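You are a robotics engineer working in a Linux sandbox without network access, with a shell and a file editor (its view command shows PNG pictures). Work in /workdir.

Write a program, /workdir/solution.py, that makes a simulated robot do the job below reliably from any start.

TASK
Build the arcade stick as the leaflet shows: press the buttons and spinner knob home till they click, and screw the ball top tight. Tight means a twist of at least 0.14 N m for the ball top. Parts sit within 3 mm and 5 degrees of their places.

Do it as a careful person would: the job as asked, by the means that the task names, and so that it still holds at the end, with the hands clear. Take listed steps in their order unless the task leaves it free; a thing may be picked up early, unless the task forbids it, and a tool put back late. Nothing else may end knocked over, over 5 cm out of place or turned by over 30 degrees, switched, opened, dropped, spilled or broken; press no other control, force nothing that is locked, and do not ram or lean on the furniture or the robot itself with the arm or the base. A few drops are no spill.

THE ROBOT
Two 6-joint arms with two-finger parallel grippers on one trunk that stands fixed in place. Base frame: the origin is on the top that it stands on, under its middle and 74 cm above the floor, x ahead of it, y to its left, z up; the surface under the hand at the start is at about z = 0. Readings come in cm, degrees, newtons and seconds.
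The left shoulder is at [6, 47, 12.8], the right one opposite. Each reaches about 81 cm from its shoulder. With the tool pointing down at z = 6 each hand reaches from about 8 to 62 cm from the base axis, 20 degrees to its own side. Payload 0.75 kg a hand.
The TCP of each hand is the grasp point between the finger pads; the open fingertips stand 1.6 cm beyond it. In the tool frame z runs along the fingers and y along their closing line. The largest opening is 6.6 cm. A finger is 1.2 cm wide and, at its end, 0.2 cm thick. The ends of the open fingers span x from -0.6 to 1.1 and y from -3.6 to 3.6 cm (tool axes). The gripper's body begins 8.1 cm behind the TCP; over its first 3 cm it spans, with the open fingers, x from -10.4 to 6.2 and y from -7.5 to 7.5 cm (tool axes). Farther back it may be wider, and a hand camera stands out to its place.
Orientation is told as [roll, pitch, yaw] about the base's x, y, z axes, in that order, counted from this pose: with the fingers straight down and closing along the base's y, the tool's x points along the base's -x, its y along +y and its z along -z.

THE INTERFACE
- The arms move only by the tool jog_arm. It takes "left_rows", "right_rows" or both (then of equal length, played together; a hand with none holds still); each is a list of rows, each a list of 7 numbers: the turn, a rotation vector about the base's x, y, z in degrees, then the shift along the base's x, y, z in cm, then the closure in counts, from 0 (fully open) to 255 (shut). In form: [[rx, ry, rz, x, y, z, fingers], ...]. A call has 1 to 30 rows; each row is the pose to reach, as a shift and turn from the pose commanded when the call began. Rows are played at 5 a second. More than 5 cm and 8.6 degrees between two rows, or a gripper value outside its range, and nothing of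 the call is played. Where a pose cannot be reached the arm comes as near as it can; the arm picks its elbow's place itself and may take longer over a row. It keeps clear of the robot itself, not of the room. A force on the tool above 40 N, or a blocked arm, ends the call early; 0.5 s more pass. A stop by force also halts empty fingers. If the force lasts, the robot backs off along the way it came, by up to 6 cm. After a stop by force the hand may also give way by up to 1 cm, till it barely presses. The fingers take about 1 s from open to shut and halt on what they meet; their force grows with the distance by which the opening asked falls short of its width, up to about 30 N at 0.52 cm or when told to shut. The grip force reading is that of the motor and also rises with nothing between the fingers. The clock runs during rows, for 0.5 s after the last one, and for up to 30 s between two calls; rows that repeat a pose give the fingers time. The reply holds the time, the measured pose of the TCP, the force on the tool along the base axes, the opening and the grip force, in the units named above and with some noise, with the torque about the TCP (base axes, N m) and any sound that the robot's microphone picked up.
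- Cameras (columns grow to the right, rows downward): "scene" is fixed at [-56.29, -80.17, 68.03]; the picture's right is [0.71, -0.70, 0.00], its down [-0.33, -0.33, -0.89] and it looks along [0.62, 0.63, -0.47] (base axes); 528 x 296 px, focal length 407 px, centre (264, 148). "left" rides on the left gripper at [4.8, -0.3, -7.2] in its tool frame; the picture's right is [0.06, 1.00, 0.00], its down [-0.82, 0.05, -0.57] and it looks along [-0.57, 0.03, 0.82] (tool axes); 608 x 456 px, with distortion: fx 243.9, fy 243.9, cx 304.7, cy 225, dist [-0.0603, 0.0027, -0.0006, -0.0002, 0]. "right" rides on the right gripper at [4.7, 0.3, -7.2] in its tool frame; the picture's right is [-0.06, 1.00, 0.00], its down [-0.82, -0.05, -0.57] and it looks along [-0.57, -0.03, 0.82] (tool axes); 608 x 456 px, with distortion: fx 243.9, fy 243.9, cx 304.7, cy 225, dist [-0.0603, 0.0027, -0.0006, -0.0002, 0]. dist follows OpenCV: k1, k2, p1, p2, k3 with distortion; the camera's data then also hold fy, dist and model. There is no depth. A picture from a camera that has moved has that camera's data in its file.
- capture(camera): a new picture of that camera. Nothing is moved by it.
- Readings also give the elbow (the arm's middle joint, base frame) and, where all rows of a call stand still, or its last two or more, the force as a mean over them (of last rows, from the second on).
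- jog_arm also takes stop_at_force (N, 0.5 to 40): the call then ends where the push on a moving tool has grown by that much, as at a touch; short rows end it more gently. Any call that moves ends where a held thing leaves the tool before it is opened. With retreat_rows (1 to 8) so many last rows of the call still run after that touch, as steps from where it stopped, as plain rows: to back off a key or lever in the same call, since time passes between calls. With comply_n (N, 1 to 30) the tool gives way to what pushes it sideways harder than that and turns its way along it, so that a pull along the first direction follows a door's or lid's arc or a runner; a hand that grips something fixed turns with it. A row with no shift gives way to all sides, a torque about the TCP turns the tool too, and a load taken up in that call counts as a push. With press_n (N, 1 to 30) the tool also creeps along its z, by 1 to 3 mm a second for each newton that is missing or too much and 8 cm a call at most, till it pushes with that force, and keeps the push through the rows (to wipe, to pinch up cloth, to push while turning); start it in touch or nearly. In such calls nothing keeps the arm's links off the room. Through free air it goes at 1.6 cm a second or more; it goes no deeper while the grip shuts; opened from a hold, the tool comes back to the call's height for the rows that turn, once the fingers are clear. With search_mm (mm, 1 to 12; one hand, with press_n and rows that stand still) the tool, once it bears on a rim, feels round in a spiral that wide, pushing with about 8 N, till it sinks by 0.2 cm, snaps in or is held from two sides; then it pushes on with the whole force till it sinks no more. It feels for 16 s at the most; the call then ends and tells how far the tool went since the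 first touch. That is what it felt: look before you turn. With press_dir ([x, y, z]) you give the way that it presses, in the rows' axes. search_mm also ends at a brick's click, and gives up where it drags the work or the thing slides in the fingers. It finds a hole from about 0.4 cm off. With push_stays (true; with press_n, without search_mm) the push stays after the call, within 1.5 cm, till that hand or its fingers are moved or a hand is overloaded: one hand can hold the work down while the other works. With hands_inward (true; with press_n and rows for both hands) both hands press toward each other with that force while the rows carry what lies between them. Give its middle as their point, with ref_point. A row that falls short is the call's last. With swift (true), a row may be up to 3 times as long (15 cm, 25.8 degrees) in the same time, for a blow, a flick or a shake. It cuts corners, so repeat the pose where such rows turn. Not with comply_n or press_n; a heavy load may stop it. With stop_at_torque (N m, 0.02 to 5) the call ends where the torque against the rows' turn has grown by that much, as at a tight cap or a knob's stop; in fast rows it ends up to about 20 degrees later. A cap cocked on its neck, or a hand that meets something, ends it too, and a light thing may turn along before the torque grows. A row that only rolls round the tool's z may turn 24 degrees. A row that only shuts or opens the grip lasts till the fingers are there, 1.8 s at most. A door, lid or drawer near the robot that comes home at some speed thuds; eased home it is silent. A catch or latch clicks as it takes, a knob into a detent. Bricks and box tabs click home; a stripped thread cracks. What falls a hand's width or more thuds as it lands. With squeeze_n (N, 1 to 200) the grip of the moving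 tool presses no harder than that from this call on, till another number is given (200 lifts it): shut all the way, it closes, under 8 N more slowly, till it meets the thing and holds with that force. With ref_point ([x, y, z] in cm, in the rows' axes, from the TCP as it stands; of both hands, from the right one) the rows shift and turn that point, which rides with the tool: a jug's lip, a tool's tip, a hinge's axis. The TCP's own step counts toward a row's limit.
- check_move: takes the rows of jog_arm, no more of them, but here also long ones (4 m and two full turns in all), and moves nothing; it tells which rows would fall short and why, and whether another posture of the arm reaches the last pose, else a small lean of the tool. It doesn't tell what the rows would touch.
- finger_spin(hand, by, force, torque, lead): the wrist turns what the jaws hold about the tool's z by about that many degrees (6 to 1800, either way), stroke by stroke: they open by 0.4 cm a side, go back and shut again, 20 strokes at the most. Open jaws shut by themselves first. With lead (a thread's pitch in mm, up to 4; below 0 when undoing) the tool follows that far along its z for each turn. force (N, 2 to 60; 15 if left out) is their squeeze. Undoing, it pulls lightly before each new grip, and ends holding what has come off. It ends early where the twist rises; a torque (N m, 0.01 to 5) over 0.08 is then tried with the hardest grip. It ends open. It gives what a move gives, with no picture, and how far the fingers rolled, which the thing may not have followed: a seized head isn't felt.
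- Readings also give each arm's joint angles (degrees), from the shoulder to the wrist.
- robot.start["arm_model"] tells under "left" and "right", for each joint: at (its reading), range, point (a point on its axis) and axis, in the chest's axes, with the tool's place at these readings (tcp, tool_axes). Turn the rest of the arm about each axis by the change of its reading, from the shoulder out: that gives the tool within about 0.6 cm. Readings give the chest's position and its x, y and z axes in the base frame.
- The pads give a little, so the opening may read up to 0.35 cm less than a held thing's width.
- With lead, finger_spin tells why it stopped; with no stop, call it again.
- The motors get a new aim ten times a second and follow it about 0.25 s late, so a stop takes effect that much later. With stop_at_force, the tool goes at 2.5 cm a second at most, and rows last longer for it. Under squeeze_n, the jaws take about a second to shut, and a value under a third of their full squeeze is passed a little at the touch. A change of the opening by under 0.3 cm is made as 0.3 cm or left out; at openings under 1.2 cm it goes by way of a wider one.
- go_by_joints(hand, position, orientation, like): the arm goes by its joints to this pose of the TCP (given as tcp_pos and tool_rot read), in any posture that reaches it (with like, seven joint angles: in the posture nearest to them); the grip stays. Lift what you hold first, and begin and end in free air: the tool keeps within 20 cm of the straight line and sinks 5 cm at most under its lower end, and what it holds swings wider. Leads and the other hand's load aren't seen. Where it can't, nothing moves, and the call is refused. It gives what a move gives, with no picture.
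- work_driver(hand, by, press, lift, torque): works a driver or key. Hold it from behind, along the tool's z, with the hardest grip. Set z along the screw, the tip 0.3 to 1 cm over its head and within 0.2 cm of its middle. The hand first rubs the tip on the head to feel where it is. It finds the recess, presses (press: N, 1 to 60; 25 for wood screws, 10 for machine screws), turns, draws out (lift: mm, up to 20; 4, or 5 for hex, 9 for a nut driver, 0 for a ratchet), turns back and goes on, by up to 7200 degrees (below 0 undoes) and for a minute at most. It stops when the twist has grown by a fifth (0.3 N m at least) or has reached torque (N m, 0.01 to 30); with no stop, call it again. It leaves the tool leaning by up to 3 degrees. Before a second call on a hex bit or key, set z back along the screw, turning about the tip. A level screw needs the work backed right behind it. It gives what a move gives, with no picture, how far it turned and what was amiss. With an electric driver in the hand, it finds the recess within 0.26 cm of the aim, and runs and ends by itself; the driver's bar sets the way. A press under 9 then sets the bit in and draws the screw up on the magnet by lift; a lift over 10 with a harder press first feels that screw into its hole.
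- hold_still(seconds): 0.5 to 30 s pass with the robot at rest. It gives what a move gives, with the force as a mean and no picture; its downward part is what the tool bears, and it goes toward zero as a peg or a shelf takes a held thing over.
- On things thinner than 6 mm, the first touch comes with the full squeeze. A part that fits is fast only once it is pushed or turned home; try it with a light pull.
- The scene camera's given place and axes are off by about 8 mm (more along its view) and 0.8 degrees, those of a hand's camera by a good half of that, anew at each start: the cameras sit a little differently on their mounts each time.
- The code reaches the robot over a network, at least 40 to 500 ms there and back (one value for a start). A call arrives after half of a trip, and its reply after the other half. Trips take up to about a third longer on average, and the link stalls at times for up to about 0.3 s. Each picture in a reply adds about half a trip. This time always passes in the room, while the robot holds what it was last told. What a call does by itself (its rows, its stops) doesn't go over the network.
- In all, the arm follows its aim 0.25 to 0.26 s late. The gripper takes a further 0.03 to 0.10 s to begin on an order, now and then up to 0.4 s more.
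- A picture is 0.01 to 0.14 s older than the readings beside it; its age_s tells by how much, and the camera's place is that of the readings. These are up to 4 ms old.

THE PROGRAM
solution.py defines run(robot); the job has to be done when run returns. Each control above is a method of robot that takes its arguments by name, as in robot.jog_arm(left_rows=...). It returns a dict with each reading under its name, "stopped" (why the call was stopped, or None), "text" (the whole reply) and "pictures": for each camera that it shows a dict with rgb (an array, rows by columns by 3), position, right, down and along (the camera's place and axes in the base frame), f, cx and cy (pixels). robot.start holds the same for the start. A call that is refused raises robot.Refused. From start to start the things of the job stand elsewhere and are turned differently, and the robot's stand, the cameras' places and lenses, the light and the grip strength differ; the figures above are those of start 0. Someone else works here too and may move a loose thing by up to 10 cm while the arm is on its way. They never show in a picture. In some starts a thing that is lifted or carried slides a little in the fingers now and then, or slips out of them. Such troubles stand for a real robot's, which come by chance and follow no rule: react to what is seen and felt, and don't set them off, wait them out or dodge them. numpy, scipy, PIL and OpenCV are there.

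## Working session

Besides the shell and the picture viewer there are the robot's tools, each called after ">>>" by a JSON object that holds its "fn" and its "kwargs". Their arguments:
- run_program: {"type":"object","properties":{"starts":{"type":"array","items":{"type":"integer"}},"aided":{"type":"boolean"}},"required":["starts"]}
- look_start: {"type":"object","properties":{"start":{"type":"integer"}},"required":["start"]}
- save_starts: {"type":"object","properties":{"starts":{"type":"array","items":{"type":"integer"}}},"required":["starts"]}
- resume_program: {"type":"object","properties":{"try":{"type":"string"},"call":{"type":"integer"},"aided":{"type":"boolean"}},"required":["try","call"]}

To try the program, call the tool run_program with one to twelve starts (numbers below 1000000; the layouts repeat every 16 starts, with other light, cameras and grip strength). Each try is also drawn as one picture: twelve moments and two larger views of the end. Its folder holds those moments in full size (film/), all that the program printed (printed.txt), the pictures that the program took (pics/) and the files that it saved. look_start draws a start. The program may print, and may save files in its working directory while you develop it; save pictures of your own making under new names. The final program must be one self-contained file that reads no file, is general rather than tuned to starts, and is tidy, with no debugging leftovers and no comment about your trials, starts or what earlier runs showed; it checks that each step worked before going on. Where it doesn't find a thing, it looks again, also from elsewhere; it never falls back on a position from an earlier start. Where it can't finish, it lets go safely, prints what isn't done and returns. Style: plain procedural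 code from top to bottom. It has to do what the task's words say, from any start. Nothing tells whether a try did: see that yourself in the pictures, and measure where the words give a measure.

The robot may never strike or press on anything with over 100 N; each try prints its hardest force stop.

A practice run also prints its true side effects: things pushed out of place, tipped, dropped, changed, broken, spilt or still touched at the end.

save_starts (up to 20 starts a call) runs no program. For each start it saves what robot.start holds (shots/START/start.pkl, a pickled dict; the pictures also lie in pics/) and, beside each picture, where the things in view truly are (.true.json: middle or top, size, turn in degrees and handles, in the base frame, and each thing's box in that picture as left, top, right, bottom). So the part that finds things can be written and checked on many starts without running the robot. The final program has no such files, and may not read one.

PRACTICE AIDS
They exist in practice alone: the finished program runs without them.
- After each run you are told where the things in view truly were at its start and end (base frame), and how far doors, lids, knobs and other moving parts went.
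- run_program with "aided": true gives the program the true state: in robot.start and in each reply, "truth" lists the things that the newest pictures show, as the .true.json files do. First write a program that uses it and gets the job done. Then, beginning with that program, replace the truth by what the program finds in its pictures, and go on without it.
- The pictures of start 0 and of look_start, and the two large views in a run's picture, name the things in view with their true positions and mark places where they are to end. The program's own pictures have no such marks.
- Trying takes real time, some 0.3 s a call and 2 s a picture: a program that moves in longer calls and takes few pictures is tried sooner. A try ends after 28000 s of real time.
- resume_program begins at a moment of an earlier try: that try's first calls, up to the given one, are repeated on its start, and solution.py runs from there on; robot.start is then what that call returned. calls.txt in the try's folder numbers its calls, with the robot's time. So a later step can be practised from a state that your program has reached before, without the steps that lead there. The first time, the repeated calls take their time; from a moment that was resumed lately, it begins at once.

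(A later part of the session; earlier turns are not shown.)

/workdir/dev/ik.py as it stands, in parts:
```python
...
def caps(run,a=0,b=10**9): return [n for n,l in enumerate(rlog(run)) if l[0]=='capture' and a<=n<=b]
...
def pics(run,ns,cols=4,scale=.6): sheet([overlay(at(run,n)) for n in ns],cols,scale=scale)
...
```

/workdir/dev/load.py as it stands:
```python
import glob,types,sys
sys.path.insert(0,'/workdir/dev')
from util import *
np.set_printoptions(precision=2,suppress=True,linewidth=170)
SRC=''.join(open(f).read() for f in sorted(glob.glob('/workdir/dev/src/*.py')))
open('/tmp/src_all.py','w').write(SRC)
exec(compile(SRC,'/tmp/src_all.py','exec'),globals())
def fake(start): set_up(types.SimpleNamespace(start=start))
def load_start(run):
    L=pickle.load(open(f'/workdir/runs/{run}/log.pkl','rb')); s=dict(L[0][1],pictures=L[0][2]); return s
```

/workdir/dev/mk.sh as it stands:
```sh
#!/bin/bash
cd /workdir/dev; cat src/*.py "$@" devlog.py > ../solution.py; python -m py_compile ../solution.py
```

>>> {"fn": "resume_program", "kwargs": {"try": "022_start10", "call": 610, "aided": true}}

```text
start 10: the program ran to its end; ended at 1690 s after 185 calls; force stops 0; side effects: none; picture: runs/024_start10/film.png
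truly, at the start (base frame, cm): arcade stick case middle [23.7, 1.2, 4.6], turned 108.0 degrees; shaft sleeve middle [43.2, 25.9, 1.3], turned -133.0 degrees; dust washer middle [42.6, 41.6, 2.1], turned -97.0 degrees; large arcade button middle [21.8, -38.7, 1.2], turned -68.0 degrees; large arcade button middle [27.9, -24.2, 1.2], turned 1.0 degrees; large arcade button middle [54.7, -31.0, 1.2], turned 38.0 degrees; large arcade button middle [46.2, -20.8, 1.2], turned 68.0 degrees; large arcade button middle [45.0, 11.3, 1.2], turned 168.0 degrees; large arcade button middle [43.3, -5.8, 1.2], turned 159.0 degrees; large arcade button middle [35.6, -23.9, 1.2], turned -158.0 degrees; large arcade button middle [17.2, -22.9, 1.2], turned -71.0 degrees; small arcade button middle [31.8, 28.9, 1.2], turned 70.0 degrees; small arcade button middle [18.0, 30.1, 1.2], turned 69.0 degrees; small arcade button middle [57.9, 33.3, 1.2], turned -3.0 degrees; small arcade button middle [46.0, 21.1, 1.2], turned 156.0 degrees; spinner knob middle [26.7, 51.0, 0.9], turned 131.0 degrees
truly, at the end (base frame, cm): arcade stick case middle [23.7, 1.2, 4.6], turned 108.0 degrees; shaft sleeve middle [27.8, -7.8, 6.9], turned -162.0 degrees; dust washer middle [27.8, -7.8, 5.7], turned -150.0 degrees; large arcade button middle [23.4, 11.8, 5.2], turned -41.0 degrees; large arcade button middle [27.5, 1.6, 5.2], turned -14.0 degrees; large arcade button middle [23.9, 8.1, 5.2], turned 73.0 degrees; large arcade button middle [20.2, 6.9, 5.2], turned 136.0 degrees; large arcade button middle [25.0, 4.6, 5.2], turned -159.0 degrees; large arcade button middle [21.3, 3.4, 5.2], turned -138.0 degrees; large arcade button middle [19.7, 10.6, 5.2], turned -109.0 degrees; large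 arcade button middle [23.7, 0.4, 5.2], turned -73.0 degrees; small arcade button middle [17.3, -1.7, 5.2], turned 58.0 degrees; small arcade button middle [16.2, 1.8, 5.2], turned 37.0 degrees; small arcade button middle [15.1, 5.3, 5.2], turned -92.0 degrees; small arcade button middle [13.9, 8.8, 5.2], turned 97.0 degrees; spinner knob middle [20.5, -10.7, 6.8], turned 51.0 degrees
```

```bash
cd /workdir/dev; ./sy 024_start10 0 999 170 | grep -v 'fingers rolled: 120.0' | head -70
```

```text
0 choose (ball, red, ball) red ball [31.8 33.1 1.6] L0 up1.00 m0.91 s18 v1.0
0 plan_turn (left, tilt, -35, 35, side, 0.0, roll, 20, 11, array([44. , 14. , 0. , 0.14])) 2.2
2 see_hole [ 0.5 -0.04 -0.86] 0.28
10 pick_up OK 3.23 red ball [31.9 33.1 1.7] L0 up-0.86 m0.94 s17 v1.0 (ball , [32.0, 33.2, 5.3], 152)
15 see_hole [ 0. -0.79 0.61] 0.84
16 see_underside True [-0.91 0. 0.42] lean 52 53
18 see_held ok [0.9 0.89] [0.18 0. 0.84] lean 79.0 (ball , [44.1, 14.3, 5.8], 80)
26 choose (ball, red, ball) red ball [44. 14. 1.7] L0 up0.19 m0.94 s6 v1.0
26 plan_turn (left, tilt, -7, 49, side, 0.0, roll, 11, -89, array([44. , 24. , 0. , 0.03])) 14.1
28 see_hole [ 0.85 -0.49 0.19] 0.8
36 pick_up OK 3.22 red ball [43.5 13.5 1.8] L0 up0.19 m0.91 s16 v1.0 (ball , [43.8, 13.6, 5.1], 82)
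40 see_hole [ 0.01 -0.14 0.99] 0.76
41 see_underside True [-0.95 -0.01 -0.32] lean 8 12
43 see_held ok [0.88 0.92] [ 0.1 -0.01 0.79] lean 21.3 (ball , [44.0, 23.8, 6.7], 24)
51 choose (ball, red, ball) red ball [44. 23.9 1.7] L0 up0.92 m0.91 s6 v1.0
51 plan_turn (left, tilt, -14, 7, side, 0.0, roll, -90, 14, array([38. , 16. , 0. , 0.03])) 0.9
53 see_hole [-0.2 -0.33 0.92] 0.84
61 pick_up OK 3.28 red ball [43.6 23.7 1.8] L0 up0.92 m0.90 s16 v1.0 (ball , [43.9, 24.0, 5.3], 36)
65 see_hole [-0.34 0.59 0.73] 0.07
66 see_underside False [-0.33 -0.32 -0.89] lean 43 45
68 see_held ok [0.92 0.94] [ 0.33 -0.01 0.82] lean 5.1 (ball , [37.6, 12.1, 5.7], 5)
76 choose (ball, red, ball) red ball [38. 12. 1.6] L0 up1.00 m0.90 s6 v1.0
76 plan_carry (left, tilt, 14, 14, side, 0.0, roll, -22, -6, array([21.22, -4.96, 5.5 , 1.22])) 4.1
78 see_hole [0. 0. 1.] 0.79
86 pick_up OK 3.26 red ball [38. 12.1 1.6] L0 up1.00 m0.91 s18 v1.0 (ball , [38.1, 12.1, 5.0], 1)
89 see_hole [-0.03 0.74 0.67] 0.1
91 see_underside True [-0.24 -0.02 -0.97] lean 48 48
93 see_held ok [0.89 0.87] [0.09 0. 0.77] lean 1.4 (small, [17.3, -1.7, 5.2], 0)
101 choose (ball, red, ball) red ball [21.1 -4.9 7.1] L5.5 up1.00 m0.91 s6 v1.0
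101 plan_carry (right, tilt, 0, 0, side, 0.0, roll, 20, -31, None) 0.4
104 see_hole [0. 0. 1.] 0.85
112 pick_up OK 3.3 red ball [21.1 -4.9 7.1] L5.5 up1.00 m0.94 s18 v1.0 (small, [17.3, -1.7, 5.2], 0)
116 see_hole [-0.01 -0.89 0.45] 0.1
118 see_underside True [ 0. 0.01 -1. ] lean 63 []
120 see_held ok [0.94 0.94] [ 0.3 -0.01 0.58] lean 1.0 (dust , [27.7, -7.8, 5.7], 0)
123 see_held ok [0.9 0.9] [ 0.31 -0. 0.58] lean 0.9 (dust , [27.7, -7.8, 5.7], 0)
 128 {press_n: 4, search_mm: 3} went: [-0.15, -0.11, -0.36] stop: it sank and bears again, or is held from two sides; the commanded pose is now the measured one
129 see_held ok [0.86 0.89] [ 0.34 -0. 0.53] lean 0.4 (shaft, [27.8, -7.8, 6.9], 0)
129 enter OK [3.03 0.06 0.4 ]
 181 finger_spin {hand: right, by: 120, force: 15, torque: 0.25, lead: 1.0} fingers rolled: 7.0 strokes: 2 stopped: the twist at the wrist rose to the torque asked for
184 see_seated OK [0.02 0.01 0.99] (shaft, [27.8, -7.8, 6.9], 0)
184 do_step ===== OK (ball, red, ball)
```

```bash
cd /workdir/dev; ./mk.sh
```

```text
(no output)
```

>>> {"fn": "run_program", "kwargs": {"starts": [32,34,35,37,38,39,40,41,43,44,45,47], "aided": true}}

```text
start 32: the program ran to its end; ended at 1662 s after 820 calls; force stops 0; side effects: none; picture: runs/025_start32/film.png
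truly, at the start (base frame, cm): arcade stick case middle [29.8, 2.0, 4.6], turned -90.0 degrees; shaft sleeve middle [27.0, 23.0, 1.3], turned 143.0 degrees; dust washer middle [36.9, 33.2, 2.1], turned -113.0 degrees; large arcade button middle [35.9, -19.2, 1.2], turned -164.0 degrees; large arcade button middle [12.8, -3.4, 1.2], turned 25.0 degrees; large arcade button middle [52.4, -26.3, 1.2], turned 15.0 degrees; large arcade button middle [25.9, -18.9, 1.2], turned 171.0 degrees; large arcade button middle [4.1, -30.6, 1.2], turned -28.0 degrees; large arcade button middle [43.6, 7.7, 1.2], turned 101.0 degrees; large arcade button middle [23.1, -32.0, 1.2], turned 27.0 degrees; large arcade button middle [38.1, -33.2, 1.2], turned 86.0 degrees; small arcade button middle [10.9, 29.5, 1.2], turned -159.0 degrees; small arcade button middle [26.7, 35.3, 1.2], turned -54.0 degrees; small arcade button middle [47.1, 31.3, 1.2], turned -7.0 degrees; small arcade button middle [12.0, 11.3, 1.2], turned -17.0 degrees; spinner knob middle [51.2, 43.3, 0.9], turned 29.0 degrees
truly, at the end (base frame, cm): arcade stick case middle [29.8, 2.0, 4.6], turned -90.0 degrees; shaft sleeve middle [28.6, 11.8, 6.9], turned -179.0 degrees; dust washer middle [28.6, 11.8, 5.7], turned -134.0 degrees; large arcade button middle [30.0, 2.8, 5.2], turned -156.0 degrees; large arcade button middle [30.8, -8.2, 5.2], turned -156.0 degrees; large arcade button middle [27.5, -4.5, 5.2], turned 146.0 degrees; large arcade button middle [27.5, -0.8, 5.2], turned -118.0 degrees; large arcade button middle [31.4, -4.5, 5.2], turned -57.0 degrees; large arcade button middle [31.4, -0.8, 5.2], turned 40.0 degrees; large arcade button middle [26.1, 2.8, 5.2], turned 18.0 degrees; large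 arcade button middle [26.9, -8.2, 5.2], turned 96.0 degrees; small arcade button middle [36.8, -8.2, 5.2], turned -176.0 degrees; small arcade button middle [36.8, -4.5, 5.2], turned -154.0 degrees; small arcade button middle [36.8, -0.8, 5.2], turned -61.0 degrees; small arcade button middle [36.8, 2.8, 5.2], turned 4.0 degrees; spinner knob middle [36.4, 12.4, 6.8], turned 19.0 degrees

start 34: the program ran to its end; ended at 1632 s after 776 calls; force stops 0; side effects: none; picture: runs/025_start34/film.png
truly, at the start (base frame, cm): arcade stick case middle [32.4, -4.7, 4.6], turned -92.0 degrees; shaft sleeve middle [28.9, 29.5, 1.3], turned 131.0 degrees; dust washer middle [37.8, 27.0, 2.1], turned -90.0 degrees; large arcade button middle [29.0, -27.9, 1.2], turned -169.0 degrees; large arcade button middle [43.6, -31.8, 1.2], turned 168.0 degrees; large arcade button middle [16.7, -15.2, 1.2], turned -69.0 degrees; large arcade button middle [15.4, -1.3, 1.2], turned -21.0 degrees; large arcade button middle [6.5, -23.2, 1.2], turned 112.0 degrees; large arcade button middle [10.0, -30.6, 1.2], turned -168.0 degrees; large arcade button middle [17.6, -37.5, 1.2], turned -95.0 degrees; large arcade button middle [23.6, -46.1, 1.2], turned -35.0 degrees; small arcade button middle [23.2, 21.6, 1.2], turned -122.0 degrees; small arcade button middle [8.7, 3.4, 1.2], turned -98.0 degrees; small arcade button middle [48.4, 37.8, 1.2], turned 111.0 degrees; small arcade button middle [14.7, 36.1, 1.2], turned 69.0 degrees; spinner knob middle [44.5, 29.6, 0.9], turned -42.0 degrees
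truly, at the end (base frame, cm): arcade stick case middle [32.3, -4.6, 4.6], turned -92.0 degrees; dust washer middle [31.4, 5.2, 5.7], turned -89.0 degrees; large arcade button middle [32.6, -3.8, 5.2], turned -152.0 degrees; large arcade button middle [28.7, -3.7, 5.2], turned -62.0 degrees; large arcade button middle [33.8, -7.5, 5.2], turned 3.0 degrees; large arcade button middle [29.9, -7.3, 5.2], turned 39.0 degrees; large arcade button middle [33.7, -11.2, 5.2], turned 82.0 degrees; large arcade button middle [29.8, -11.0, 5.2], turned 152.0 degrees; large arcade button middle [32.9, -14.9, 5.2], turned -77.0 degrees; large arcade button middle [29.1, -14.7, 5.2], turned 7.0 degrees; small arcade button middle [39.4, -4.1, 5.2], turned -167.0 degrees; small arcade button middle [39.2, -7.7, 5.2], turned -79.0 degrees; small arcade button middle [39.1, -11.4, 5.2], turned 25.0 degrees; small arcade button middle [38.9, -15.1, 5.2], turned 10.0 degrees; spinner knob middle [39.3, 5.5, 6.8], turned -40.0 degrees; ball top middle [31.5, 5.2, 9.9], turned 52.0 degrees

start 35: the program ran to its end; ended at 1423 s after 654 calls; force stops 0; side effects: none; picture: runs/025_start35/film.png
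truly, at the start (base frame, cm): arcade stick case middle [19.8, 7.0, 4.6], turned -90.0 degrees; shaft sleeve middle [-0.2, 28.3, 1.3], turned -97.0 degrees; dust washer middle [28.9, 35.5, 2.1], turned -96.0 degrees; large arcade button middle [7.8, -29.5, 1.2], turned 14.0 degrees; large arcade button middle [34.7, -24.7, 1.2], turned -149.0 degrees; large arcade button middle [29.6, -32.7, 1.2], turned -56.0 degrees; large arcade button middle [13.5, -21.7, 1.2], turned 144.0 degrees; large arcade button middle [22.2, -32.7, 1.2], turned -138.0 degrees; large arcade button middle [17.3, -15.2, 1.2], turned -24.0 degrees; large arcade button middle [32.7, -14.6, 1.2], turned 58.0 degrees; large arcade button middle [5.0, -8.5, 1.2], turned -5.0 degrees; small arcade button middle [-5.7, 25.7, 1.2], turned 120.0 degrees; small arcade button middle [21.1, 34.8, 1.2], turned 11.0 degrees; small arcade button middle [42.8, 38.4, 1.2], turned 43.0 degrees; small arcade button middle [21.9, 47.7, 1.2], turned -9.0 degrees; spinner knob middle [5.3, 21.1, 0.9], turned 179.0 degrees
truly, at the end (base frame, cm): arcade stick case middle [19.8, 7.0, 4.6], turned -90.0 degrees; shaft sleeve middle [18.6, 16.8, 6.9], turned -18.0 degrees; dust washer middle [18.6, 16.8, 5.7], turned -96.0 degrees; large arcade button middle [16.9, -3.2, 5.2], turned -25.0 degrees; large arcade button middle [20.8, -3.2, 5.2], turned -127.0 degrees; large arcade button middle [17.5, 0.5, 5.2], turned -31.0 degrees; large arcade button middle [17.5, 4.2, 5.2], turned -133.0 degrees; large arcade button middle [21.4, 0.5, 5.2], turned -107.0 degrees; large arcade button middle [21.4, 4.2, 5.2], turned -16.0 degrees; large arcade button middle [16.1, 7.8, 5.2], turned 53.0 degrees; large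 arcade button middle [20.0, 7.8, 5.2], turned -26.0 degrees; small arcade button middle [26.8, 7.8, 5.2], turned 177.0 degrees; small arcade button middle [26.8, 4.2, 5.2], turned -14.0 degrees; small arcade button middle [26.8, 0.5, 5.2], turned -19.0 degrees; small arcade button middle [26.8, -3.2, 5.2], turned -79.0 degrees; spinner knob middle [26.4, 17.4, 6.8], turned -28.0 degrees

start 37: the program ran to its end; ended at 1578 s after 733 calls; force stops 0; side effects: none; picture: runs/025_start37/film.png
truly, at the start (base frame, cm): arcade stick case middle [34.8, 2.0, 4.6], turned -90.0 degrees; shaft sleeve middle [34.9, 30.8, 1.3], turned 157.0 degrees; dust washer middle [42.8, 32.0, 2.1], turned -90.0 degrees; large arcade button middle [34.4, -23.1, 1.2], turned 123.0 degrees; large arcade button middle [43.8, -43.7, 1.2], turned 21.0 degrees; large arcade button middle [51.0, -26.0, 1.2], turned 134.0 degrees; large arcade button middle [34.2, -32.6, 1.2], turned 160.0 degrees; large arcade button middle [19.5, -15.0, 1.2], turned -71.0 degrees; large arcade button middle [14.7, -32.2, 1.2], turned 129.0 degrees; large arcade button middle [23.8, -33.5, 1.2], turned -139.0 degrees; large arcade button middle [53.2, -17.7, 1.2], turned 89.0 degrees; small arcade button middle [12.8, 23.2, 1.2], turned 27.0 degrees; small arcade button middle [20.7, 26.8, 1.2], turned 172.0 degrees; small arcade button middle [16.5, 2.1, 1.2], turned -172.0 degrees; small arcade button middle [35.9, 24.1, 1.2], turned 16.0 degrees; spinner knob middle [28.6, 38.4, 0.9], turned -61.0 degrees
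truly, at the end (base frame, cm): arcade stick case middle [34.8, 2.0, 4.6], turned -90.0 degrees; dust washer middle [33.7, 11.8, 5.7], turned -72.0 degrees; large arcade button middle [35.0, 2.8, 5.2], turned 141.0 degrees; large arcade button middle [31.1, 2.8, 5.2], turned 54.0 degrees; large arcade button middle [32.5, -4.5, 5.2], turned 151.0 degrees; large arcade button middle [36.4, -4.5, 5.2], turned -170.0 degrees; large arcade button middle [32.5, -0.8, 5.2], turned 20.0 degrees; large arcade button middle [36.4, -0.8, 5.2], turned 150.0 degrees; large arcade button middle [35.8, -8.2, 5.2], turned -127.0 degrees; large arcade button middle [31.9, -8.2, 5.2], turned 98.0 degrees; small arcade button middle [41.8, -8.2, 5.2], turned -9.0 degrees; small arcade button middle [41.8, -4.5, 5.2], turned 124.0 degrees; small arcade button middle [41.8, -0.8, 5.2], turned 167.0 degrees; small arcade button middle [41.8, 2.8, 5.2], turned 11.0 degrees; spinner knob middle [41.5, 12.4, 6.8], turned -64.0 degrees; ball top middle [33.7, 11.8, 9.9], turned 91.0 degrees

start 38: the program ran to its end; ended at 1516 s after 645 calls; force stops 0; side effects: none; picture: runs/025_start38/film.png
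truly, at the start (base frame, cm): arcade stick case middle [27.6, -4.0, 4.6], turned -88.0 degrees; shaft sleeve middle [25.8, 15.5, 1.3], turned -120.0 degrees; dust washer middle [36.9, 30.8, 2.1], turned -100.0 degrees; large arcade button middle [28.4, -37.7, 1.2], turned -125.0 degrees; large arcade button middle [38.8, -24.2, 1.2], turned 7.0 degrees; large arcade button middle [4.6, -27.6, 1.2], turned -72.0 degrees; large arcade button middle [28.9, -44.3, 1.2], turned -28.0 degrees; large arcade button middle [11.2, -23.5, 1.2], turned 30.0 degrees; large arcade button middle [31.4, -27.5, 1.2], turned 89.0 degrees; large arcade button middle [19.6, -25.7, 1.2], turned 58.0 degrees; large arcade button middle [14.4, -34.3, 1.2], turned 67.0 degrees; small arcade button middle [1.3, 32.1, 1.2], turned 61.0 degrees; small arcade button middle [29.4, 21.8, 1.2], turned 3.0 degrees; small arcade button middle [28.1, 30.3, 1.2], turned 136.0 degrees; spinner knob middle [10.5, 23.7, 0.9], turned -109.0 degrees; ball top middle [6.6, 14.8, 1.6], turned 180.0 degrees
truly, at the end (base frame, cm): arcade stick case middle [27.6, -4.0, 4.6], turned -88.0 degrees; dust washer middle [26.0, 5.7, 5.7], turned -101.0 degrees; large arcade button middle [25.2, -14.3, 5.2], turned -97.0 degrees; large arcade button middle [29.1, -14.1, 5.2], turned -21.0 degrees; large arcade button middle [25.6, -10.6, 5.2], turned -121.0 degrees; large arcade button middle [29.5, -10.4, 5.2], turned 34.0 degrees; large arcade button middle [25.5, -6.9, 5.2], turned 98.0 degrees; large arcade button middle [29.4, -6.7, 5.2], turned 140.0 degrees; large arcade button middle [23.9, -3.3, 5.2], turned 158.0 degrees; large arcade button middle [27.8, -3.2, 5.2], turned 139.0 degrees; small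 arcade button middle [35.1, -13.9, 5.2], turned -19.0 degrees; small arcade button middle [34.9, -10.2, 5.2], turned 140.0 degrees; small arcade button middle [34.8, -6.5, 5.2], turned -29.0 degrees; small arcade button middle [34.6, -2.9, 5.2], turned 114.0 degrees; spinner knob middle [33.8, 6.7, 6.8], turned -40.0 degrees; ball top middle [26.0, 5.7, 9.9], turned -139.0 degrees

start 39: the program ran to its end; ended at 1410 s after 651 calls; force stops 0; side effects: none; picture: runs/025_start39/film.png
truly, at the start (base frame, cm): arcade stick case middle [27.5, 9.7, 4.6], turned -90.0 degrees; shaft sleeve middle [34.3, 51.0, 1.3], turned 131.0 degrees; dust washer middle [40.4, 38.7, 2.1], turned -114.0 degrees; large arcade button middle [9.9, 13.5, 1.2], turned 107.0 degrees; large arcade button middle [12.4, -25.9, 1.2], turned -170.0 degrees; large arcade button middle [13.7, -15.5, 1.2], turned 101.0 degrees; large arcade button middle [33.3, -17.3, 1.2], turned -38.0 degrees; large arcade button middle [42.8, 22.8, 1.2], turned 73.0 degrees; large arcade button middle [19.0, -22.7, 1.2], turned 20.0 degrees; large arcade button middle [34.1, -27.8, 1.2], turned -130.0 degrees; large arcade button middle [16.4, -33.0, 1.2], turned 54.0 degrees; small arcade button middle [23.8, 43.2, 1.2], turned -71.0 degrees; small arcade button middle [27.5, 36.4, 1.2], turned 128.0 degrees; small arcade button middle [30.4, 47.5, 1.2], turned 178.0 degrees; small arcade button middle [43.4, 13.0, 1.2], turned 7.0 degrees; spinner knob middle [19.6, 30.1, 0.9], turned -128.0 degrees
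truly, at the end (base frame, cm): arcade stick case middle [27.4, 9.8, 4.6], turned -90.0 degrees; dust washer middle [26.3, 19.6, 5.7], turned -132.0 degrees; large arcade button middle [27.6, 10.6, 5.2], turned 129.0 degrees; large arcade button middle [23.7, 10.6, 5.2], turned 162.0 degrees; large arcade button middle [25.1, 3.3, 5.2], turned 60.0 degrees; large arcade button middle [29.0, 3.3, 5.2], turned -17.0 degrees; large arcade button middle [25.1, 7.0, 5.2], turned 54.0 degrees; large arcade button middle [29.0, 7.0, 5.2], turned 46.0 degrees; large arcade button middle [28.4, -0.4, 5.2], turned -111.0 degrees; large arcade button middle [24.5, -0.4, 5.2], turned 45.0 degrees; small arcade button middle [34.4, -0.4, 5.2], turned -124.0 degrees; small arcade button middle [34.4, 7.0, 5.2], turned 89.0 degrees; small arcade button middle [34.4, 3.3, 5.2], turned 99.0 degrees; small arcade button middle [34.4, 10.6, 5.2], turned 7.0 degrees; spinner knob middle [34.1, 20.2, 6.8], turned -67.0 degrees; ball top middle [26.3, 19.6, 9.9], turned 74.0 degrees

start 40: the program ran to its end; ended at 2205 s after 932 calls; force stops 0; side effects: none; picture: runs/025_start40/film.png
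truly, at the start (base frame, cm): arcade stick case middle [39.0, 8.6, 4.6], turned -90.0 degrees; shaft sleeve middle [20.6, 41.5, 1.3], turned 58.0 degrees; dust washer middle [42.8, 37.0, 2.1], turned -90.0 degrees; large arcade button middle [38.1, -17.9, 1.2], turned 143.0 degrees; large arcade button middle [49.3, -39.9, 1.2], turned 112.0 degrees; large arcade button middle [17.0, -10.2, 1.2], turned 77.0 degrees; large arcade button middle [21.7, -25.8, 1.2], turned 36.0 degrees; large arcade button middle [11.3, 8.1, 1.2], turned -117.0 degrees; large arcade button middle [25.0, -17.2, 1.2], turned -147.0 degrees; large arcade button middle [39.7, -30.5, 1.2], turned 103.0 degrees; large arcade button middle [51.4, -22.9, 1.2], turned -70.0 degrees; small arcade button middle [32.5, 41.0, 1.2], turned -144.0 degrees; small arcade button middle [22.6, 15.6, 1.2], turned 4.0 degrees; small arcade button middle [24.2, 26.4, 1.2], turned -79.0 degrees; small arcade button middle [45.6, 52.2, 1.2], turned 141.0 degrees; spinner knob middle [35.8, 31.5, 0.9], turned -169.0 degrees
truly, at the end (base frame, cm): arcade stick case middle [38.9, 8.4, 4.6], turned -90.0 degrees; shaft sleeve middle [37.7, 18.2, 6.9], turned 40.0 degrees; dust washer middle [37.7, 18.2, 5.7], turned -109.0 degrees; large arcade button middle [36.0, -1.8, 5.2], turned 29.0 degrees; large arcade button middle [39.9, -1.8, 5.2], turned 150.0 degrees; large arcade button middle [36.6, 1.9, 5.2], turned 107.0 degrees; large arcade button middle [40.5, 1.9, 5.2], turned 50.0 degrees; large arcade button middle [36.6, 5.6, 5.2], turned -77.0 degrees; large arcade button middle [40.5, 5.6, 5.2], turned -98.0 degrees; large arcade button middle [35.2, 9.2, 5.2], turned 171.0 degrees; large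 arcade button middle [39.1, 9.2, 5.2], turned 18.0 degrees; small arcade button middle [45.9, -1.8, 5.2], turned -98.0 degrees; small arcade button middle [45.9, 5.6, 5.2], turned -8.0 degrees; small arcade button middle [45.9, 1.9, 5.2], turned -95.0 degrees; small arcade button middle [45.9, 9.2, 5.2], turned 92.0 degrees; spinner knob middle [45.4, 18.8, 6.8], turned -148.0 degrees

start 41: the program ran to its end; ended at 1651 s after 727 calls; force stops 0; side effects: none; picture: runs/025_start41/film.png
truly, at the start (base frame, cm): arcade stick case middle [28.1, 3.1, 4.6], turned -165.0 degrees; shaft sleeve middle [35.7, 44.7, 1.3], turned -100.0 degrees; dust washer middle [43.1, 30.3, 2.1], turned -107.0 degrees; large arcade button middle [52.2, -37.7, 1.2], turned 106.0 degrees; large arcade button middle [25.9, -15.0, 1.2], turned 53.0 degrees; large arcade button middle [13.0, -26.2, 1.2], turned -33.0 degrees; large arcade button middle [33.0, -23.1, 1.2], turned -11.0 degrees; large arcade button middle [51.6, -19.5, 1.2], turned 100.0 degrees; large arcade button middle [47.7, -26.6, 1.2], turned -8.0 degrees; large arcade button middle [27.3, -27.8, 1.2], turned -61.0 degrees; small arcade button middle [24.2, 36.6, 1.2], turned 132.0 degrees; small arcade button middle [21.1, 20.5, 1.2], turned 20.0 degrees; small arcade button middle [21.7, 28.8, 1.2], turned 149.0 degrees; small arcade button middle [33.6, 20.6, 1.2], turned -81.0 degrees; ball top middle [37.2, 49.8, 1.6], turned 174.0 degrees; leaflet middle [61.7, 9.8, 13.3], turned -84.0 degrees
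truly, at the end (base frame, cm): arcade stick case middle [28.1, 3.0, 4.6], turned -165.0 degrees; shaft sleeve middle [37.3, 6.7, 6.9], turned -164.0 degrees; dust washer middle [37.3, 6.7, 5.7], turned -109.0 degrees; large arcade button middle [17.5, 3.1, 5.2], turned 66.0 degrees; large arcade button middle [27.9, 6.8, 5.2], turned 71.0 degrees; large arcade button middle [25.8, 0.7, 5.2], turned -51.0 degrees; large arcade button middle [24.8, 4.5, 5.2], turned 20.0 degrees; large arcade button middle [22.2, -0.3, 5.2], turned 112.0 degrees; large arcade button middle [21.2, 3.5, 5.2], turned 25.0 degrees; large arcade button middle [18.5, -0.7, 5.2], turned 177.0 degrees; large arcade button middle [28.9, 3.0, 5.2], turned -40.0 degrees; small arcade button middle [20.1, -6.4, 5.2], turned 24.0 degrees; small arcade button middle [27.2, -4.5, 5.2], turned 49.0 degrees; small arcade button middle [23.7, -5.5, 5.2], turned 167.0 degrees; small arcade button middle [30.7, -3.6, 5.2], turned -101.0 degrees; spinner knob middle [39.9, -0.6, 6.8], turned 145.0 degrees

start 43: the program ran to its end; ended at 1889 s after 823 calls; force stops 0; side effects: none; picture: runs/025_start43/film.png
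truly, at the start (base frame, cm): arcade stick case middle [29.8, -3.0, 4.6], turned -90.0 degrees; dust washer middle [31.5, 28.7, 2.1], turned -85.0 degrees; large arcade button middle [46.7, -35.0, 1.2], turned 144.0 degrees; large arcade button middle [33.6, -51.3, 1.2], turned -82.0 degrees; large arcade button middle [25.5, -46.6, 1.2], turned -168.0 degrees; large arcade button middle [19.8, -37.5, 1.2], turned -101.0 degrees; large arcade button middle [28.5, -27.6, 1.2], turned -47.0 degrees; large arcade button middle [38.2, -28.4, 1.2], turned -9.0 degrees; large arcade button middle [11.6, -15.0, 1.2], turned 151.0 degrees; small arcade button middle [17.6, 30.8, 1.2], turned 138.0 degrees; small arcade button middle [13.5, 5.6, 1.2], turned 108.0 degrees; small arcade button middle [14.5, 12.9, 1.2], turned -10.0 degrees; spinner knob middle [38.2, 42.2, 0.9], turned -57.0 degrees; leaflet middle [55.9, 6.3, 13.3], turned -82.0 degrees; peg board middle [31.5, 28.7, 1.2], turned -85.0 degrees
truly, at the end (base frame, cm): arcade stick case middle [29.7, -2.9, 4.6], turned -89.0 degrees; dust washer middle [28.4, 6.9, 5.7], turned -74.0 degrees; large arcade button middle [26.9, -13.1, 5.2], turned 165.0 degrees; large arcade button middle [30.8, -13.1, 5.2], turned -23.0 degrees; large arcade button middle [31.3, -5.7, 5.2], turned -87.0 degrees; large arcade button middle [31.4, -9.4, 5.2], turned 8.0 degrees; large arcade button middle [27.4, -5.7, 5.2], turned 64.0 degrees; large arcade button middle [27.5, -9.4, 5.2], turned -22.0 degrees; large arcade button middle [26.0, -2.1, 5.2], turned 112.0 degrees; large arcade button middle [29.9, -2.1, 5.2], turned 112.0 degrees; small arcade button middle [36.7, -2.0, 5.2], turned 102.0 degrees; small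 arcade button middle [36.7, -5.6, 5.2], turned 111.0 degrees; small arcade button middle [36.8, -9.3, 5.2], turned -57.0 degrees; small arcade button middle [36.8, -13.0, 5.2], turned 140.0 degrees; spinner knob middle [36.2, 7.6, 6.8], turned -52.0 degrees; ball top middle [28.4, 6.9, 9.9], turned -28.0 degrees

start 44: the program ran to its end; ended at 1803 s after 885 calls; force stops 0; side effects: none; picture: runs/025_start44/film.png
truly, at the start (base frame, cm): arcade stick case middle [33.6, 11.7, 4.6], turned -92.0 degrees; shaft sleeve middle [31.3, 45.8, 1.3], turned -123.0 degrees; dust washer middle [48.5, 42.3, 2.1], turned -94.0 degrees; large arcade button middle [31.8, -31.8, 1.2], turned -87.0 degrees; large arcade button middle [35.8, -13.0, 1.2], turned -100.0 degrees; large arcade button middle [10.9, 3.5, 1.2], turned -25.0 degrees; large arcade button middle [27.2, -22.9, 1.2], turned 19.0 degrees; large arcade button middle [43.2, -18.4, 1.2], turned -109.0 degrees; large arcade button middle [25.0, -35.5, 1.2], turned -44.0 degrees; large arcade button middle [46.9, -27.3, 1.2], turned -108.0 degrees; small arcade button middle [40.6, 52.3, 1.2], turned 117.0 degrees; small arcade button middle [21.3, 52.1, 1.2], turned -159.0 degrees; small arcade button middle [26.1, 57.4, 1.2], turned 161.0 degrees; small arcade button middle [12.2, 24.4, 1.2], turned -89.0 degrees; spinner knob middle [35.8, 40.2, 0.9], turned 152.0 degrees; ball top middle [29.9, 35.7, 1.6], turned 167.0 degrees
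truly, at the end (base frame, cm): arcade stick case middle [33.6, 11.7, 4.6], turned -92.0 degrees; shaft sleeve middle [31.3, 45.8, 1.3], turned -123.0 degrees; dust washer middle [48.5, 42.3, 2.1], turned -94.0 degrees; large arcade button middle [33.8, 12.5, 5.2], turned 41.0 degrees; large arcade button middle [29.9, 12.7, 5.2], turned -17.0 degrees; large arcade button middle [35.1, 8.9, 5.2], turned -58.0 degrees; large arcade button middle [31.2, 9.0, 5.2], turned 87.0 degrees; large arcade button middle [34.9, 5.2, 5.2], turned -58.0 degrees; large arcade button middle [31.0, 5.3, 5.2], turned -36.0 degrees; large arcade button middle [34.2, 1.5, 5.2], turned 38.0 degrees; large arcade button middle [30.3, 1.6, 5.2], turned -159.0 degrees; small arcade button middle [40.3, 5.0, 5.2], turned -108.0 degrees; small arcade button middle [40.2, 1.3, 5.2], turned -81.0 degrees; spinner knob middle [35.8, 40.2, 0.9], turned 152.0 degrees; ball top middle [29.9, 35.7, 1.6], turned 167.0 degrees; peg board middle [48.5, 42.3, 1.2], turned -94.0 degrees
Not done: grey knob at knob
Not done: red sleeve at sleeve
Not done: red washer at washer
Not done: red ball at ball

start 45: the program ran to its end; ended at 1650 s after 661 calls; force stops 0; side effects: none; picture: runs/025_start45/film.png
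truly, at the start (base frame, cm): arcade stick case middle [26.1, -6.0, 4.6], turned -4.0 degrees; shaft sleeve middle [21.9, 26.0, 1.3], turned -50.0 degrees; dust washer middle [41.9, 32.1, 2.1], turned -106.0 degrees; large arcade button middle [41.4, -46.8, 1.2], turned 9.0 degrees; large arcade button middle [23.1, -31.7, 1.2], turned -156.0 degrees; large arcade button middle [50.7, -39.3, 1.2], turned -156.0 degrees; large arcade button middle [28.7, -21.8, 1.2], turned 94.0 degrees; large arcade button middle [39.9, -22.6, 1.2], turned 90.0 degrees; large arcade button middle [32.0, -46.6, 1.2], turned 91.0 degrees; large arcade button middle [49.9, -20.8, 1.2], turned 129.0 degrees; large arcade button middle [30.3, -28.9, 1.2], turned -52.0 degrees; small arcade button middle [23.4, 38.7, 1.2], turned -88.0 degrees; small arcade button middle [34.8, 13.0, 1.2], turned 176.0 degrees; small arcade button middle [41.7, 17.2, 1.2], turned -56.0 degrees; small arcade button middle [48.3, 5.2, 1.2], turned 168.0 degrees; spinner knob middle [37.1, 46.0, 0.9], turned -101.0 degrees
truly, at the end (base frame, cm): arcade stick case middle [25.9, -5.9, 4.6], turned -5.0 degrees; shaft sleeve middle [16.1, -6.2, 6.9], turned -119.0 degrees; dust washer middle [16.1, -6.2, 5.7], turned 134.0 degrees; large arcade button middle [35.8, -9.7, 5.2], turned 143.0 degrees; large arcade button middle [36.2, -5.8, 5.2], turned 175.0 degrees; large arcade button middle [28.9, -4.6, 5.2], turned -128.0 degrees; large arcade button middle [28.5, -8.5, 5.2], turned 74.0 degrees; large arcade button middle [32.5, -4.9, 5.2], turned 35.0 degrees; large arcade button middle [32.2, -8.8, 5.2], turned -154.0 degrees; large arcade button middle [24.8, -9.5, 5.2], turned 147.0 degrees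; large arcade button middle [25.1, -5.7, 5.2], turned -44.0 degrees; small arcade button middle [36.7, 0.2, 5.2], turned -88.0 degrees; small arcade button middle [29.3, 0.8, 5.2], turned -143.0 degrees; small arcade button middle [33.0, 0.5, 5.2], turned -20.0 degrees; small arcade button middle [25.7, 1.1, 5.2], turned -173.0 degrees; spinner knob middle [16.1, 1.6, 6.8], turned 78.0 degrees

start 47: the program ran to its end; ended at 2147 s after 992 calls; force stops 0; side effects: none; picture: runs/025_start47/film.png
truly, at the start (base frame, cm): arcade stick case middle [34.8, 7.0, 4.6], turned -90.0 degrees; shaft sleeve middle [27.5, 38.9, 1.3], turned 119.0 degrees; dust washer middle [41.6, 38.9, 2.1], turned -92.0 degrees; large arcade button middle [60.6, -22.5, 1.2], turned 42.0 degrees; large arcade button middle [29.8, -17.9, 1.2], turned 72.0 degrees; large arcade button middle [41.1, -39.1, 1.2], turned 102.0 degrees; large arcade button middle [13.5, -35.3, 1.2], turned 166.0 degrees; large arcade button middle [48.1, -6.7, 1.2], turned 179.0 degrees; large arcade button middle [16.7, 12.8, 1.2], turned 178.0 degrees; large arcade button middle [22.9, -25.1, 1.2], turned -68.0 degrees; large arcade button middle [36.7, -20.3, 1.2], turned -39.0 degrees; small arcade button middle [25.7, 33.9, 1.2], turned 84.0 degrees; small arcade button middle [57.2, 36.9, 1.2], turned -41.0 degrees; small arcade button middle [26.8, 28.7, 1.2], turned -120.0 degrees; small arcade button middle [20.2, 27.0, 1.2], turned 147.0 degrees; spinner knob middle [12.5, 27.0, 0.9], turned 110.0 degrees
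truly, at the end (base frame, cm): arcade stick case middle [34.8, 7.0, 4.6], turned -90.0 degrees; shaft sleeve middle [33.6, 16.8, 6.9], turned 107.0 degrees; dust washer middle [33.6, 16.8, 5.7], turned -110.0 degrees; large arcade button middle [31.9, -3.2, 5.2], turned 59.0 degrees; large arcade button middle [31.1, 7.8, 5.2], turned 156.0 degrees; large arcade button middle [32.5, 0.5, 5.2], turned 143.0 degrees; large arcade button middle [36.4, 0.5, 5.2], turned -147.0 degrees; large arcade button middle [32.5, 4.2, 5.2], turned -50.0 degrees; large arcade button middle [36.4, 4.2, 5.2], turned -162.0 degrees; large arcade button middle [35.8, -3.2, 5.2], turned -70.0 degrees; large arcade button middle [35.0, 7.8, 5.2], turned 30.0 degrees; small arcade button middle [41.8, 7.9, 5.2], turned 63.0 degrees; small arcade button middle [41.8, 4.3, 5.2], turned -111.0 degrees; small arcade button middle [41.8, 0.6, 5.2], turned -162.0 degrees; small arcade button middle [41.8, -3.1, 5.2], turned 84.0 degrees; spinner knob middle [41.4, 17.5, 6.8], turned 163.0 degrees
```

```bash
cd /workdir/dev; ./sm 025 130 12
```

```text
## 025_start32 ok=16 surveys=1 pickfail=5 enterfail=2 turns=5
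103 enter FAIL [-0.66 0.05 0.97]
143 pick_up FAIL 4.79 None (large, [8.6, -10.0, 1.2], 0)
263 look_near (right, array([13. , -3.58, 1.12]), green)
263 pick_up FAIL 6.59 None (large, [8.6, -10.0, 1.2], 0)
 273 {} heard: thud stop: the held thing left the tool; the commanded pose is now the measured one
273 travel FAIL right [31.23 -8. 11.27] [ 28.47 -11.34 13.73]
273 enter FAIL 0
275 look_near (right, array([ 28.47, -11.34, 13.73]), green)
275 plan_turn (right, tilt, 42, -42, side, 0.0, roll, 115, -42, array([ 46. , -38. , 0. , 0.08])) 2.6
277 pick_up FAIL 4.81 None (large, [26.1, -21.9, 1.2], 180)
277 plan_turn (right, tilt, 14, -42, side, 0.0, roll, -69, -42, array([ 46. , -38. , 0. , 0.08])) 1.1
280 pick_up FAIL 4.81 None (large, [26.1, -21.9, 1.2], 180)
## 025_start34 ok=16 surveys=1 pickfail=0 enterfail=3 turns=0
99 enter FAIL [-0.62 0.27 11.67]
388 enter FAIL [0.1 0.91 1.7 ]
401 enter FAIL [0.05 0.37 0.34]
## 025_start35 ok=16 surveys=1 pickfail=0 enterfail=1 turns=0
269 enter FAIL [0.01 1.35 0.51]
## 025_start37 ok=16 surveys=2 pickfail=3 enterfail=2 turns=0
83 pick_up FAIL 4.8 None (large, [46.3, -21.4, 1.2], 0)
103 enter FAIL [-0.55 0.17 17.51]
502 pick_up FAIL 4.24 None (small, [16.1, 2.3, 1.2], 0)
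564 keep_case_in_sight FAIL (74, 50)
564 enter FAIL 0
601 look_near (right, array([ 25.73, -10.21, 6.42]), grey)
601 pick_up FAIL 6.6 None (large, [31.9, -8.2, 5.2], 0)
## 025_start38 ok=16 surveys=1 pickfail=2 enterfail=0 turns=0
482 look_near (right, array([ 9.92, -5.88, 1.25]), white)
482 pick_up FAIL 6.59 None (small, [10.7, -5.9, 1.2], 0)
486 look_near (right, array([ 9.95, -5.84, 1.23]), white)
486 pick_up FAIL 6.59 None (small, [10.7, -5.9, 1.2], 0)
## 025_start39 ok=16 surveys=1 pickfail=1 enterfail=2 turns=0
84 pick_up FAIL 4.79 None (large, [8.7, -17.9, 1.2], 0)
104 enter FAIL [0.1 0.88 2.15]
402 enter FAIL [0.11 1.13 0.8 ]
## 025_start40 ok=16 surveys=2 pickfail=9 enterfail=7 turns=4
46 pick_up FAIL 4.8 None (large, [39.6, -25.8, 1.2], 0)
49 pick_up FAIL 4.8 None (ball , [53.8, 36.5, 1.6], 0)
397 enter FAIL [-0.66 0.04 1.45]
410 enter FAIL [-0.4 0.04 0.69]
423 enter FAIL [-0.51 0.21 0.26]
435 plan_turn (right, tilt, 7, -14, side, 0.0, roll, -4, 14, array([ 36. , -16. , 0. , 0.01])) 0.2
455 plan_turn (right, tilt, -14, 7, side, 0.0, roll, 15, 8, array([ 30. , -16. , 0. , 0.02])) 0.0
457 pick_up FAIL 4.78 None (large, [35.6, -16.9, 1.2], 0)
496 pick_up FAIL 4.25 None (small, [32.5, 41.0, 1.2], 0)
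590 enter FAIL [0.07 0.7 0.92]
680 enter FAIL [0.04 0.44 1.79]
693 enter FAIL [-0.67 0.59 1.5 ]
## 025_start41 ok=16 surveys=1 pickfail=2 enterfail=2 turns=1
303 pick_up FAIL 4.8 None (ball , [37.2, 49.8, 1.6], 0)
471 enter FAIL [-0.45 0.17 1.97]
541 see_seated FAIL [0.71 0.04 0.42] (spinn, [39.8, -0.7, 6.9], 0)
558 plan_turn (left, tilt, -7, -28, side, 0.0, roll, -70, -5, array([34. , 34. , 0. , 0.04])) 0.5
560 pick_up FAIL 4.77 None (spinn, [30.1, 21.9, 0.9], 0)
581 enter FAIL [ 1.11 1.27 18.46]
## 025_start43 ok=16 surveys=1 pickfail=14 enterfail=4 turns=6
196 pick_up FAIL 4.83 None (large, [19.9, -45.5, 1.2], 0)
198 pick_up FAIL 4.83 None (large, [19.9, -45.5, 1.2], 0)
 208 {} heard: thud stop: the held thing left the tool; the commanded pose is now the measured one
208 travel FAIL right [ 36.6 -33.78 6.15] [ 31.16 -39.5 11.84]
210 look_near (right, array([ 31.16, -39.5 , 11.84]), blue)
210 plan_turn (right, tilt, -35, 49, side, 0.0, roll, 78, 92, array([ 48. , -24. , 0. , 0.11])) 2.3
378 pick_up FAIL 4.2 None (small, [7.1, 11.8, 1.2], 0)
382 look_near (left, array([18.1 , 30.88, 1.24]), white)
382 pick_up FAIL 6.6 None (small, [17.6, 30.8, 1.2], 0)
402 enter FAIL [0.08 0.49 1.93]
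415 enter FAIL [-0.4 0.19 0.22]
422 enter FAIL 0
## 025_start44 ok=12 surveys=1 pickfail=50 enterfail=2 turns=5
48 look_near (right, array([ 48.28, -24.89, 1.22]), red)
48 pick_up FAIL 6.6 None (large, [54.0, -22.1, 1.2], 0)
168 pick_up FAIL 4.84 None (large, [35.8, -13.0, 1.2], 0)
228 pick_up FAIL 4.86 None (large, [27.2, -22.9, 1.2], 0)
288 pick_up FAIL 4.84 None (large, [43.2, -18.4, 1.2], 0)
349 pick_up FAIL 4.86 None (large, [10.0, -16.4, 1.2], 0)
395 look_near (left, array([8.83, 7.09, 1.22]), yellow)
395 pick_up FAIL 6.55 None (small, [12.2, 24.4, 1.2], 0)
398 pick_up FAIL 4.81 None (large, [25.0, -35.5, 1.2], 0)
473 pick_up FAIL 4.24 None (small, [12.2, 24.4, 1.2], 0)
473 plan_turn (left, tilt, 21, -28, side, 0.0, roll, -35, 23, array([10. , 12. , 0. , 0.04])) 1.4
477 look_near (left, array([11.59, 24.8 , 1.36]), white)
## 025_start45 ok=16 surveys=1 pickfail=1 enterfail=1 turns=0
298 pick_up FAIL 4.81 None (shaft, [21.9, 26.0, 1.3], 0)
357 enter FAIL [-0.69 0.06 0.36]
## 025_start47 ok=16 surveys=1 pickfail=3 enterfail=6 turns=6
47 pick_up FAIL 4.8 None (small, [26.8, 28.7, 1.2], 0)
428 pick_up FAIL 4.25 None (small, [20.2, 27.0, 1.2], 0)
484 enter FAIL [-0.61 0.13 0.89]
497 enter FAIL [-0.42 0.18 0.25]
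510 enter FAIL [-0. 0.37 3.68]
756 enter FAIL [3.47 1.04 0.07]
769 enter FAIL [3.12 1.48 0.52]
781 enter FAIL [3.55 0.92 0.4 ]
818 plan_turn (left, tilt, 35, -42, side, 0.0, roll, 13, -48, array([16. , 18. , 0. , 0.05])) 5.2
844 plan_turn (left, tilt, -28, 49, side, 0.0, roll, -167, 83, array([10. , 16. , 0. , 0.05])) 7.8
871 plan_turn (left, tilt, -28, 49, side, 0.0, roll, -167, -65, array([10. , -6. , 0. , 0.18])) 8.4
898 plan_turn (left, tilt, -28, 49, side, 0.0, roll, -167, -125, array([10. , 2. , 0. , 0.45])) 9.1
```

```bash
cd /workdir/dev; grep -A22 ' survey ' ../runs/025_start44/say.txt | cut -c1-90 | grep -v large; ./sy 025_start44 465 520 150 | grep -v see_held; ./sy 025_start44 640 900 130 | grep -E 'choose|do_step' | awk 'NR%5==1'; python - <<'EOF'
from ik import *
r='025_start44';pics(r,[473,477,caps(r,700)[0],caps(r,800)[0]],2,.8)
EOF
```

```text
44 94s survey True [ 32.7   11.09 267.27] [52.86  6.15] [48.14 41.46] 
    orange small [21.1 51.6  1.3] L0 up1.00 m0.89 s7 v0.5 
    white small [11.4 24.1  1.2] L0 up1.00 m0.90 s7 v1.0 
    grey knob [35.3 39.7  0.9] L0 up1.00 m0.80 s6 v0.8 
    red washer [48.1 41.5  2.1] L2 up1.00 m1.00 s7 v1.0 
    red sleeve [31.  45.2  1.3] L0 up1.00 m0.83 s7 v1.0 
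    orange small [26.1 57.   1.2] L0 up1.00 m0.94 s7 v1.0 
    white small [40.5 51.5  1.2] L0 up1.00 m0.88 s7 v1.0 
    red ball [29.5 35.1  1.6] L0 up1.00 m0.94 s7 v1.0 
 466 {press_n: 20} heard: snap
470 press_home OK
470 do_step ===== OK (large, red, (near, 3))
470 choose (small, white, (back, 0)) white small [11.6 24.2 1.2] L0 up1.00 m0.84 s8 v1.0
470 plan_carry (left, tilt, 0, 0, side, 0.0, roll, -4, -4, None) 0.0
473 pick_up FAIL 4.24 None (small, [12.2, 24.4, 1.2], 0)
473 choose (small, white, (back, 0)) white small [11.6 24.8 1.4] L0 up-0.80 m0.48 s16 v1.0
473 plan_turn (left, tilt, 21, -28, side, 0.0, roll, -35, 23, array([10. , 12. , 0. , 0.04])) 1.4
477 look_near (left, array([11.59, 24.8 , 1.36]), white)
477 pick_up FAIL 6.55 None (small, [12.2, 24.4, 1.2], 0)
477 choose (small, white, (back, 0)) white small [40.5 51.5 1.2] L0 up1.00 m0.88 s7 v1.0
477 plan_carry (left, tilt, 0, 0, side, 0.0, roll, 3, -4, None) 0.0
487 pick_up OK 2.55 white small [40.5 51.8 1.3] L0 up1.00 m0.92 s16 v1.0 (small, [40.3, 52.1, 4.6], 1)
497 keep_case_in_sight ok (67, 52)
497 enter OK [-0.9 0.05 0.28]
501 see_seated OK [0.29 0.01 1. ] (small, [40.6, 12.3, 5.3], 0)
 509 {press_n: 20} heard: snap
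513 press_home OK
513 do_step ===== OK (small, white, (back, 0))
513 choose (small, orange, (back, 1)) orange small [26.1 57. 1.2] L0 up1.00 m0.94 s7 v1.0
513 plan_carry (left, tilt, 7, 7, side, 0.0, roll, 4, -21, None) 0.3
657 do_step ===== OK (small, white, (back, 3))
685 choose (knob, grey, knob) grey knob [35.4 39.7 0.9] L0 up1.00 m0.71 s9 v0.7
716 choose (knob, grey, knob) grey knob [40.1 11.9 6.5] L5.5 up1.00 m0.49 s7 v0.1
756 choose (knob, grey, knob) grey knob [35.4 39.9 0.8] L0 up1.00 m0.87 s5 v0.7
787 choose (knob, grey, knob) grey knob [24.9 1.6 7. ] L5.5 up-0.05 m0.66 s16 v0.7
820 choose (knob, grey, knob) grey knob [35.4 39.7 0.9] L0 up1.00 m0.73 s9 v0.3
840 choose (knob, grey, knob) grey knob [35.4 39.8 0.9] L0 up1.00 m0.77 s9 v0.3
860 choose (knob, grey, knob) grey knob [35.4 39.7 0.9] L0 up1.00 m0.69 s9 v0.3
880 choose (knob, grey, knob) grey knob [35.4 39.7 0.9] L0 up1.00 m0.72 s9 v0.3
```

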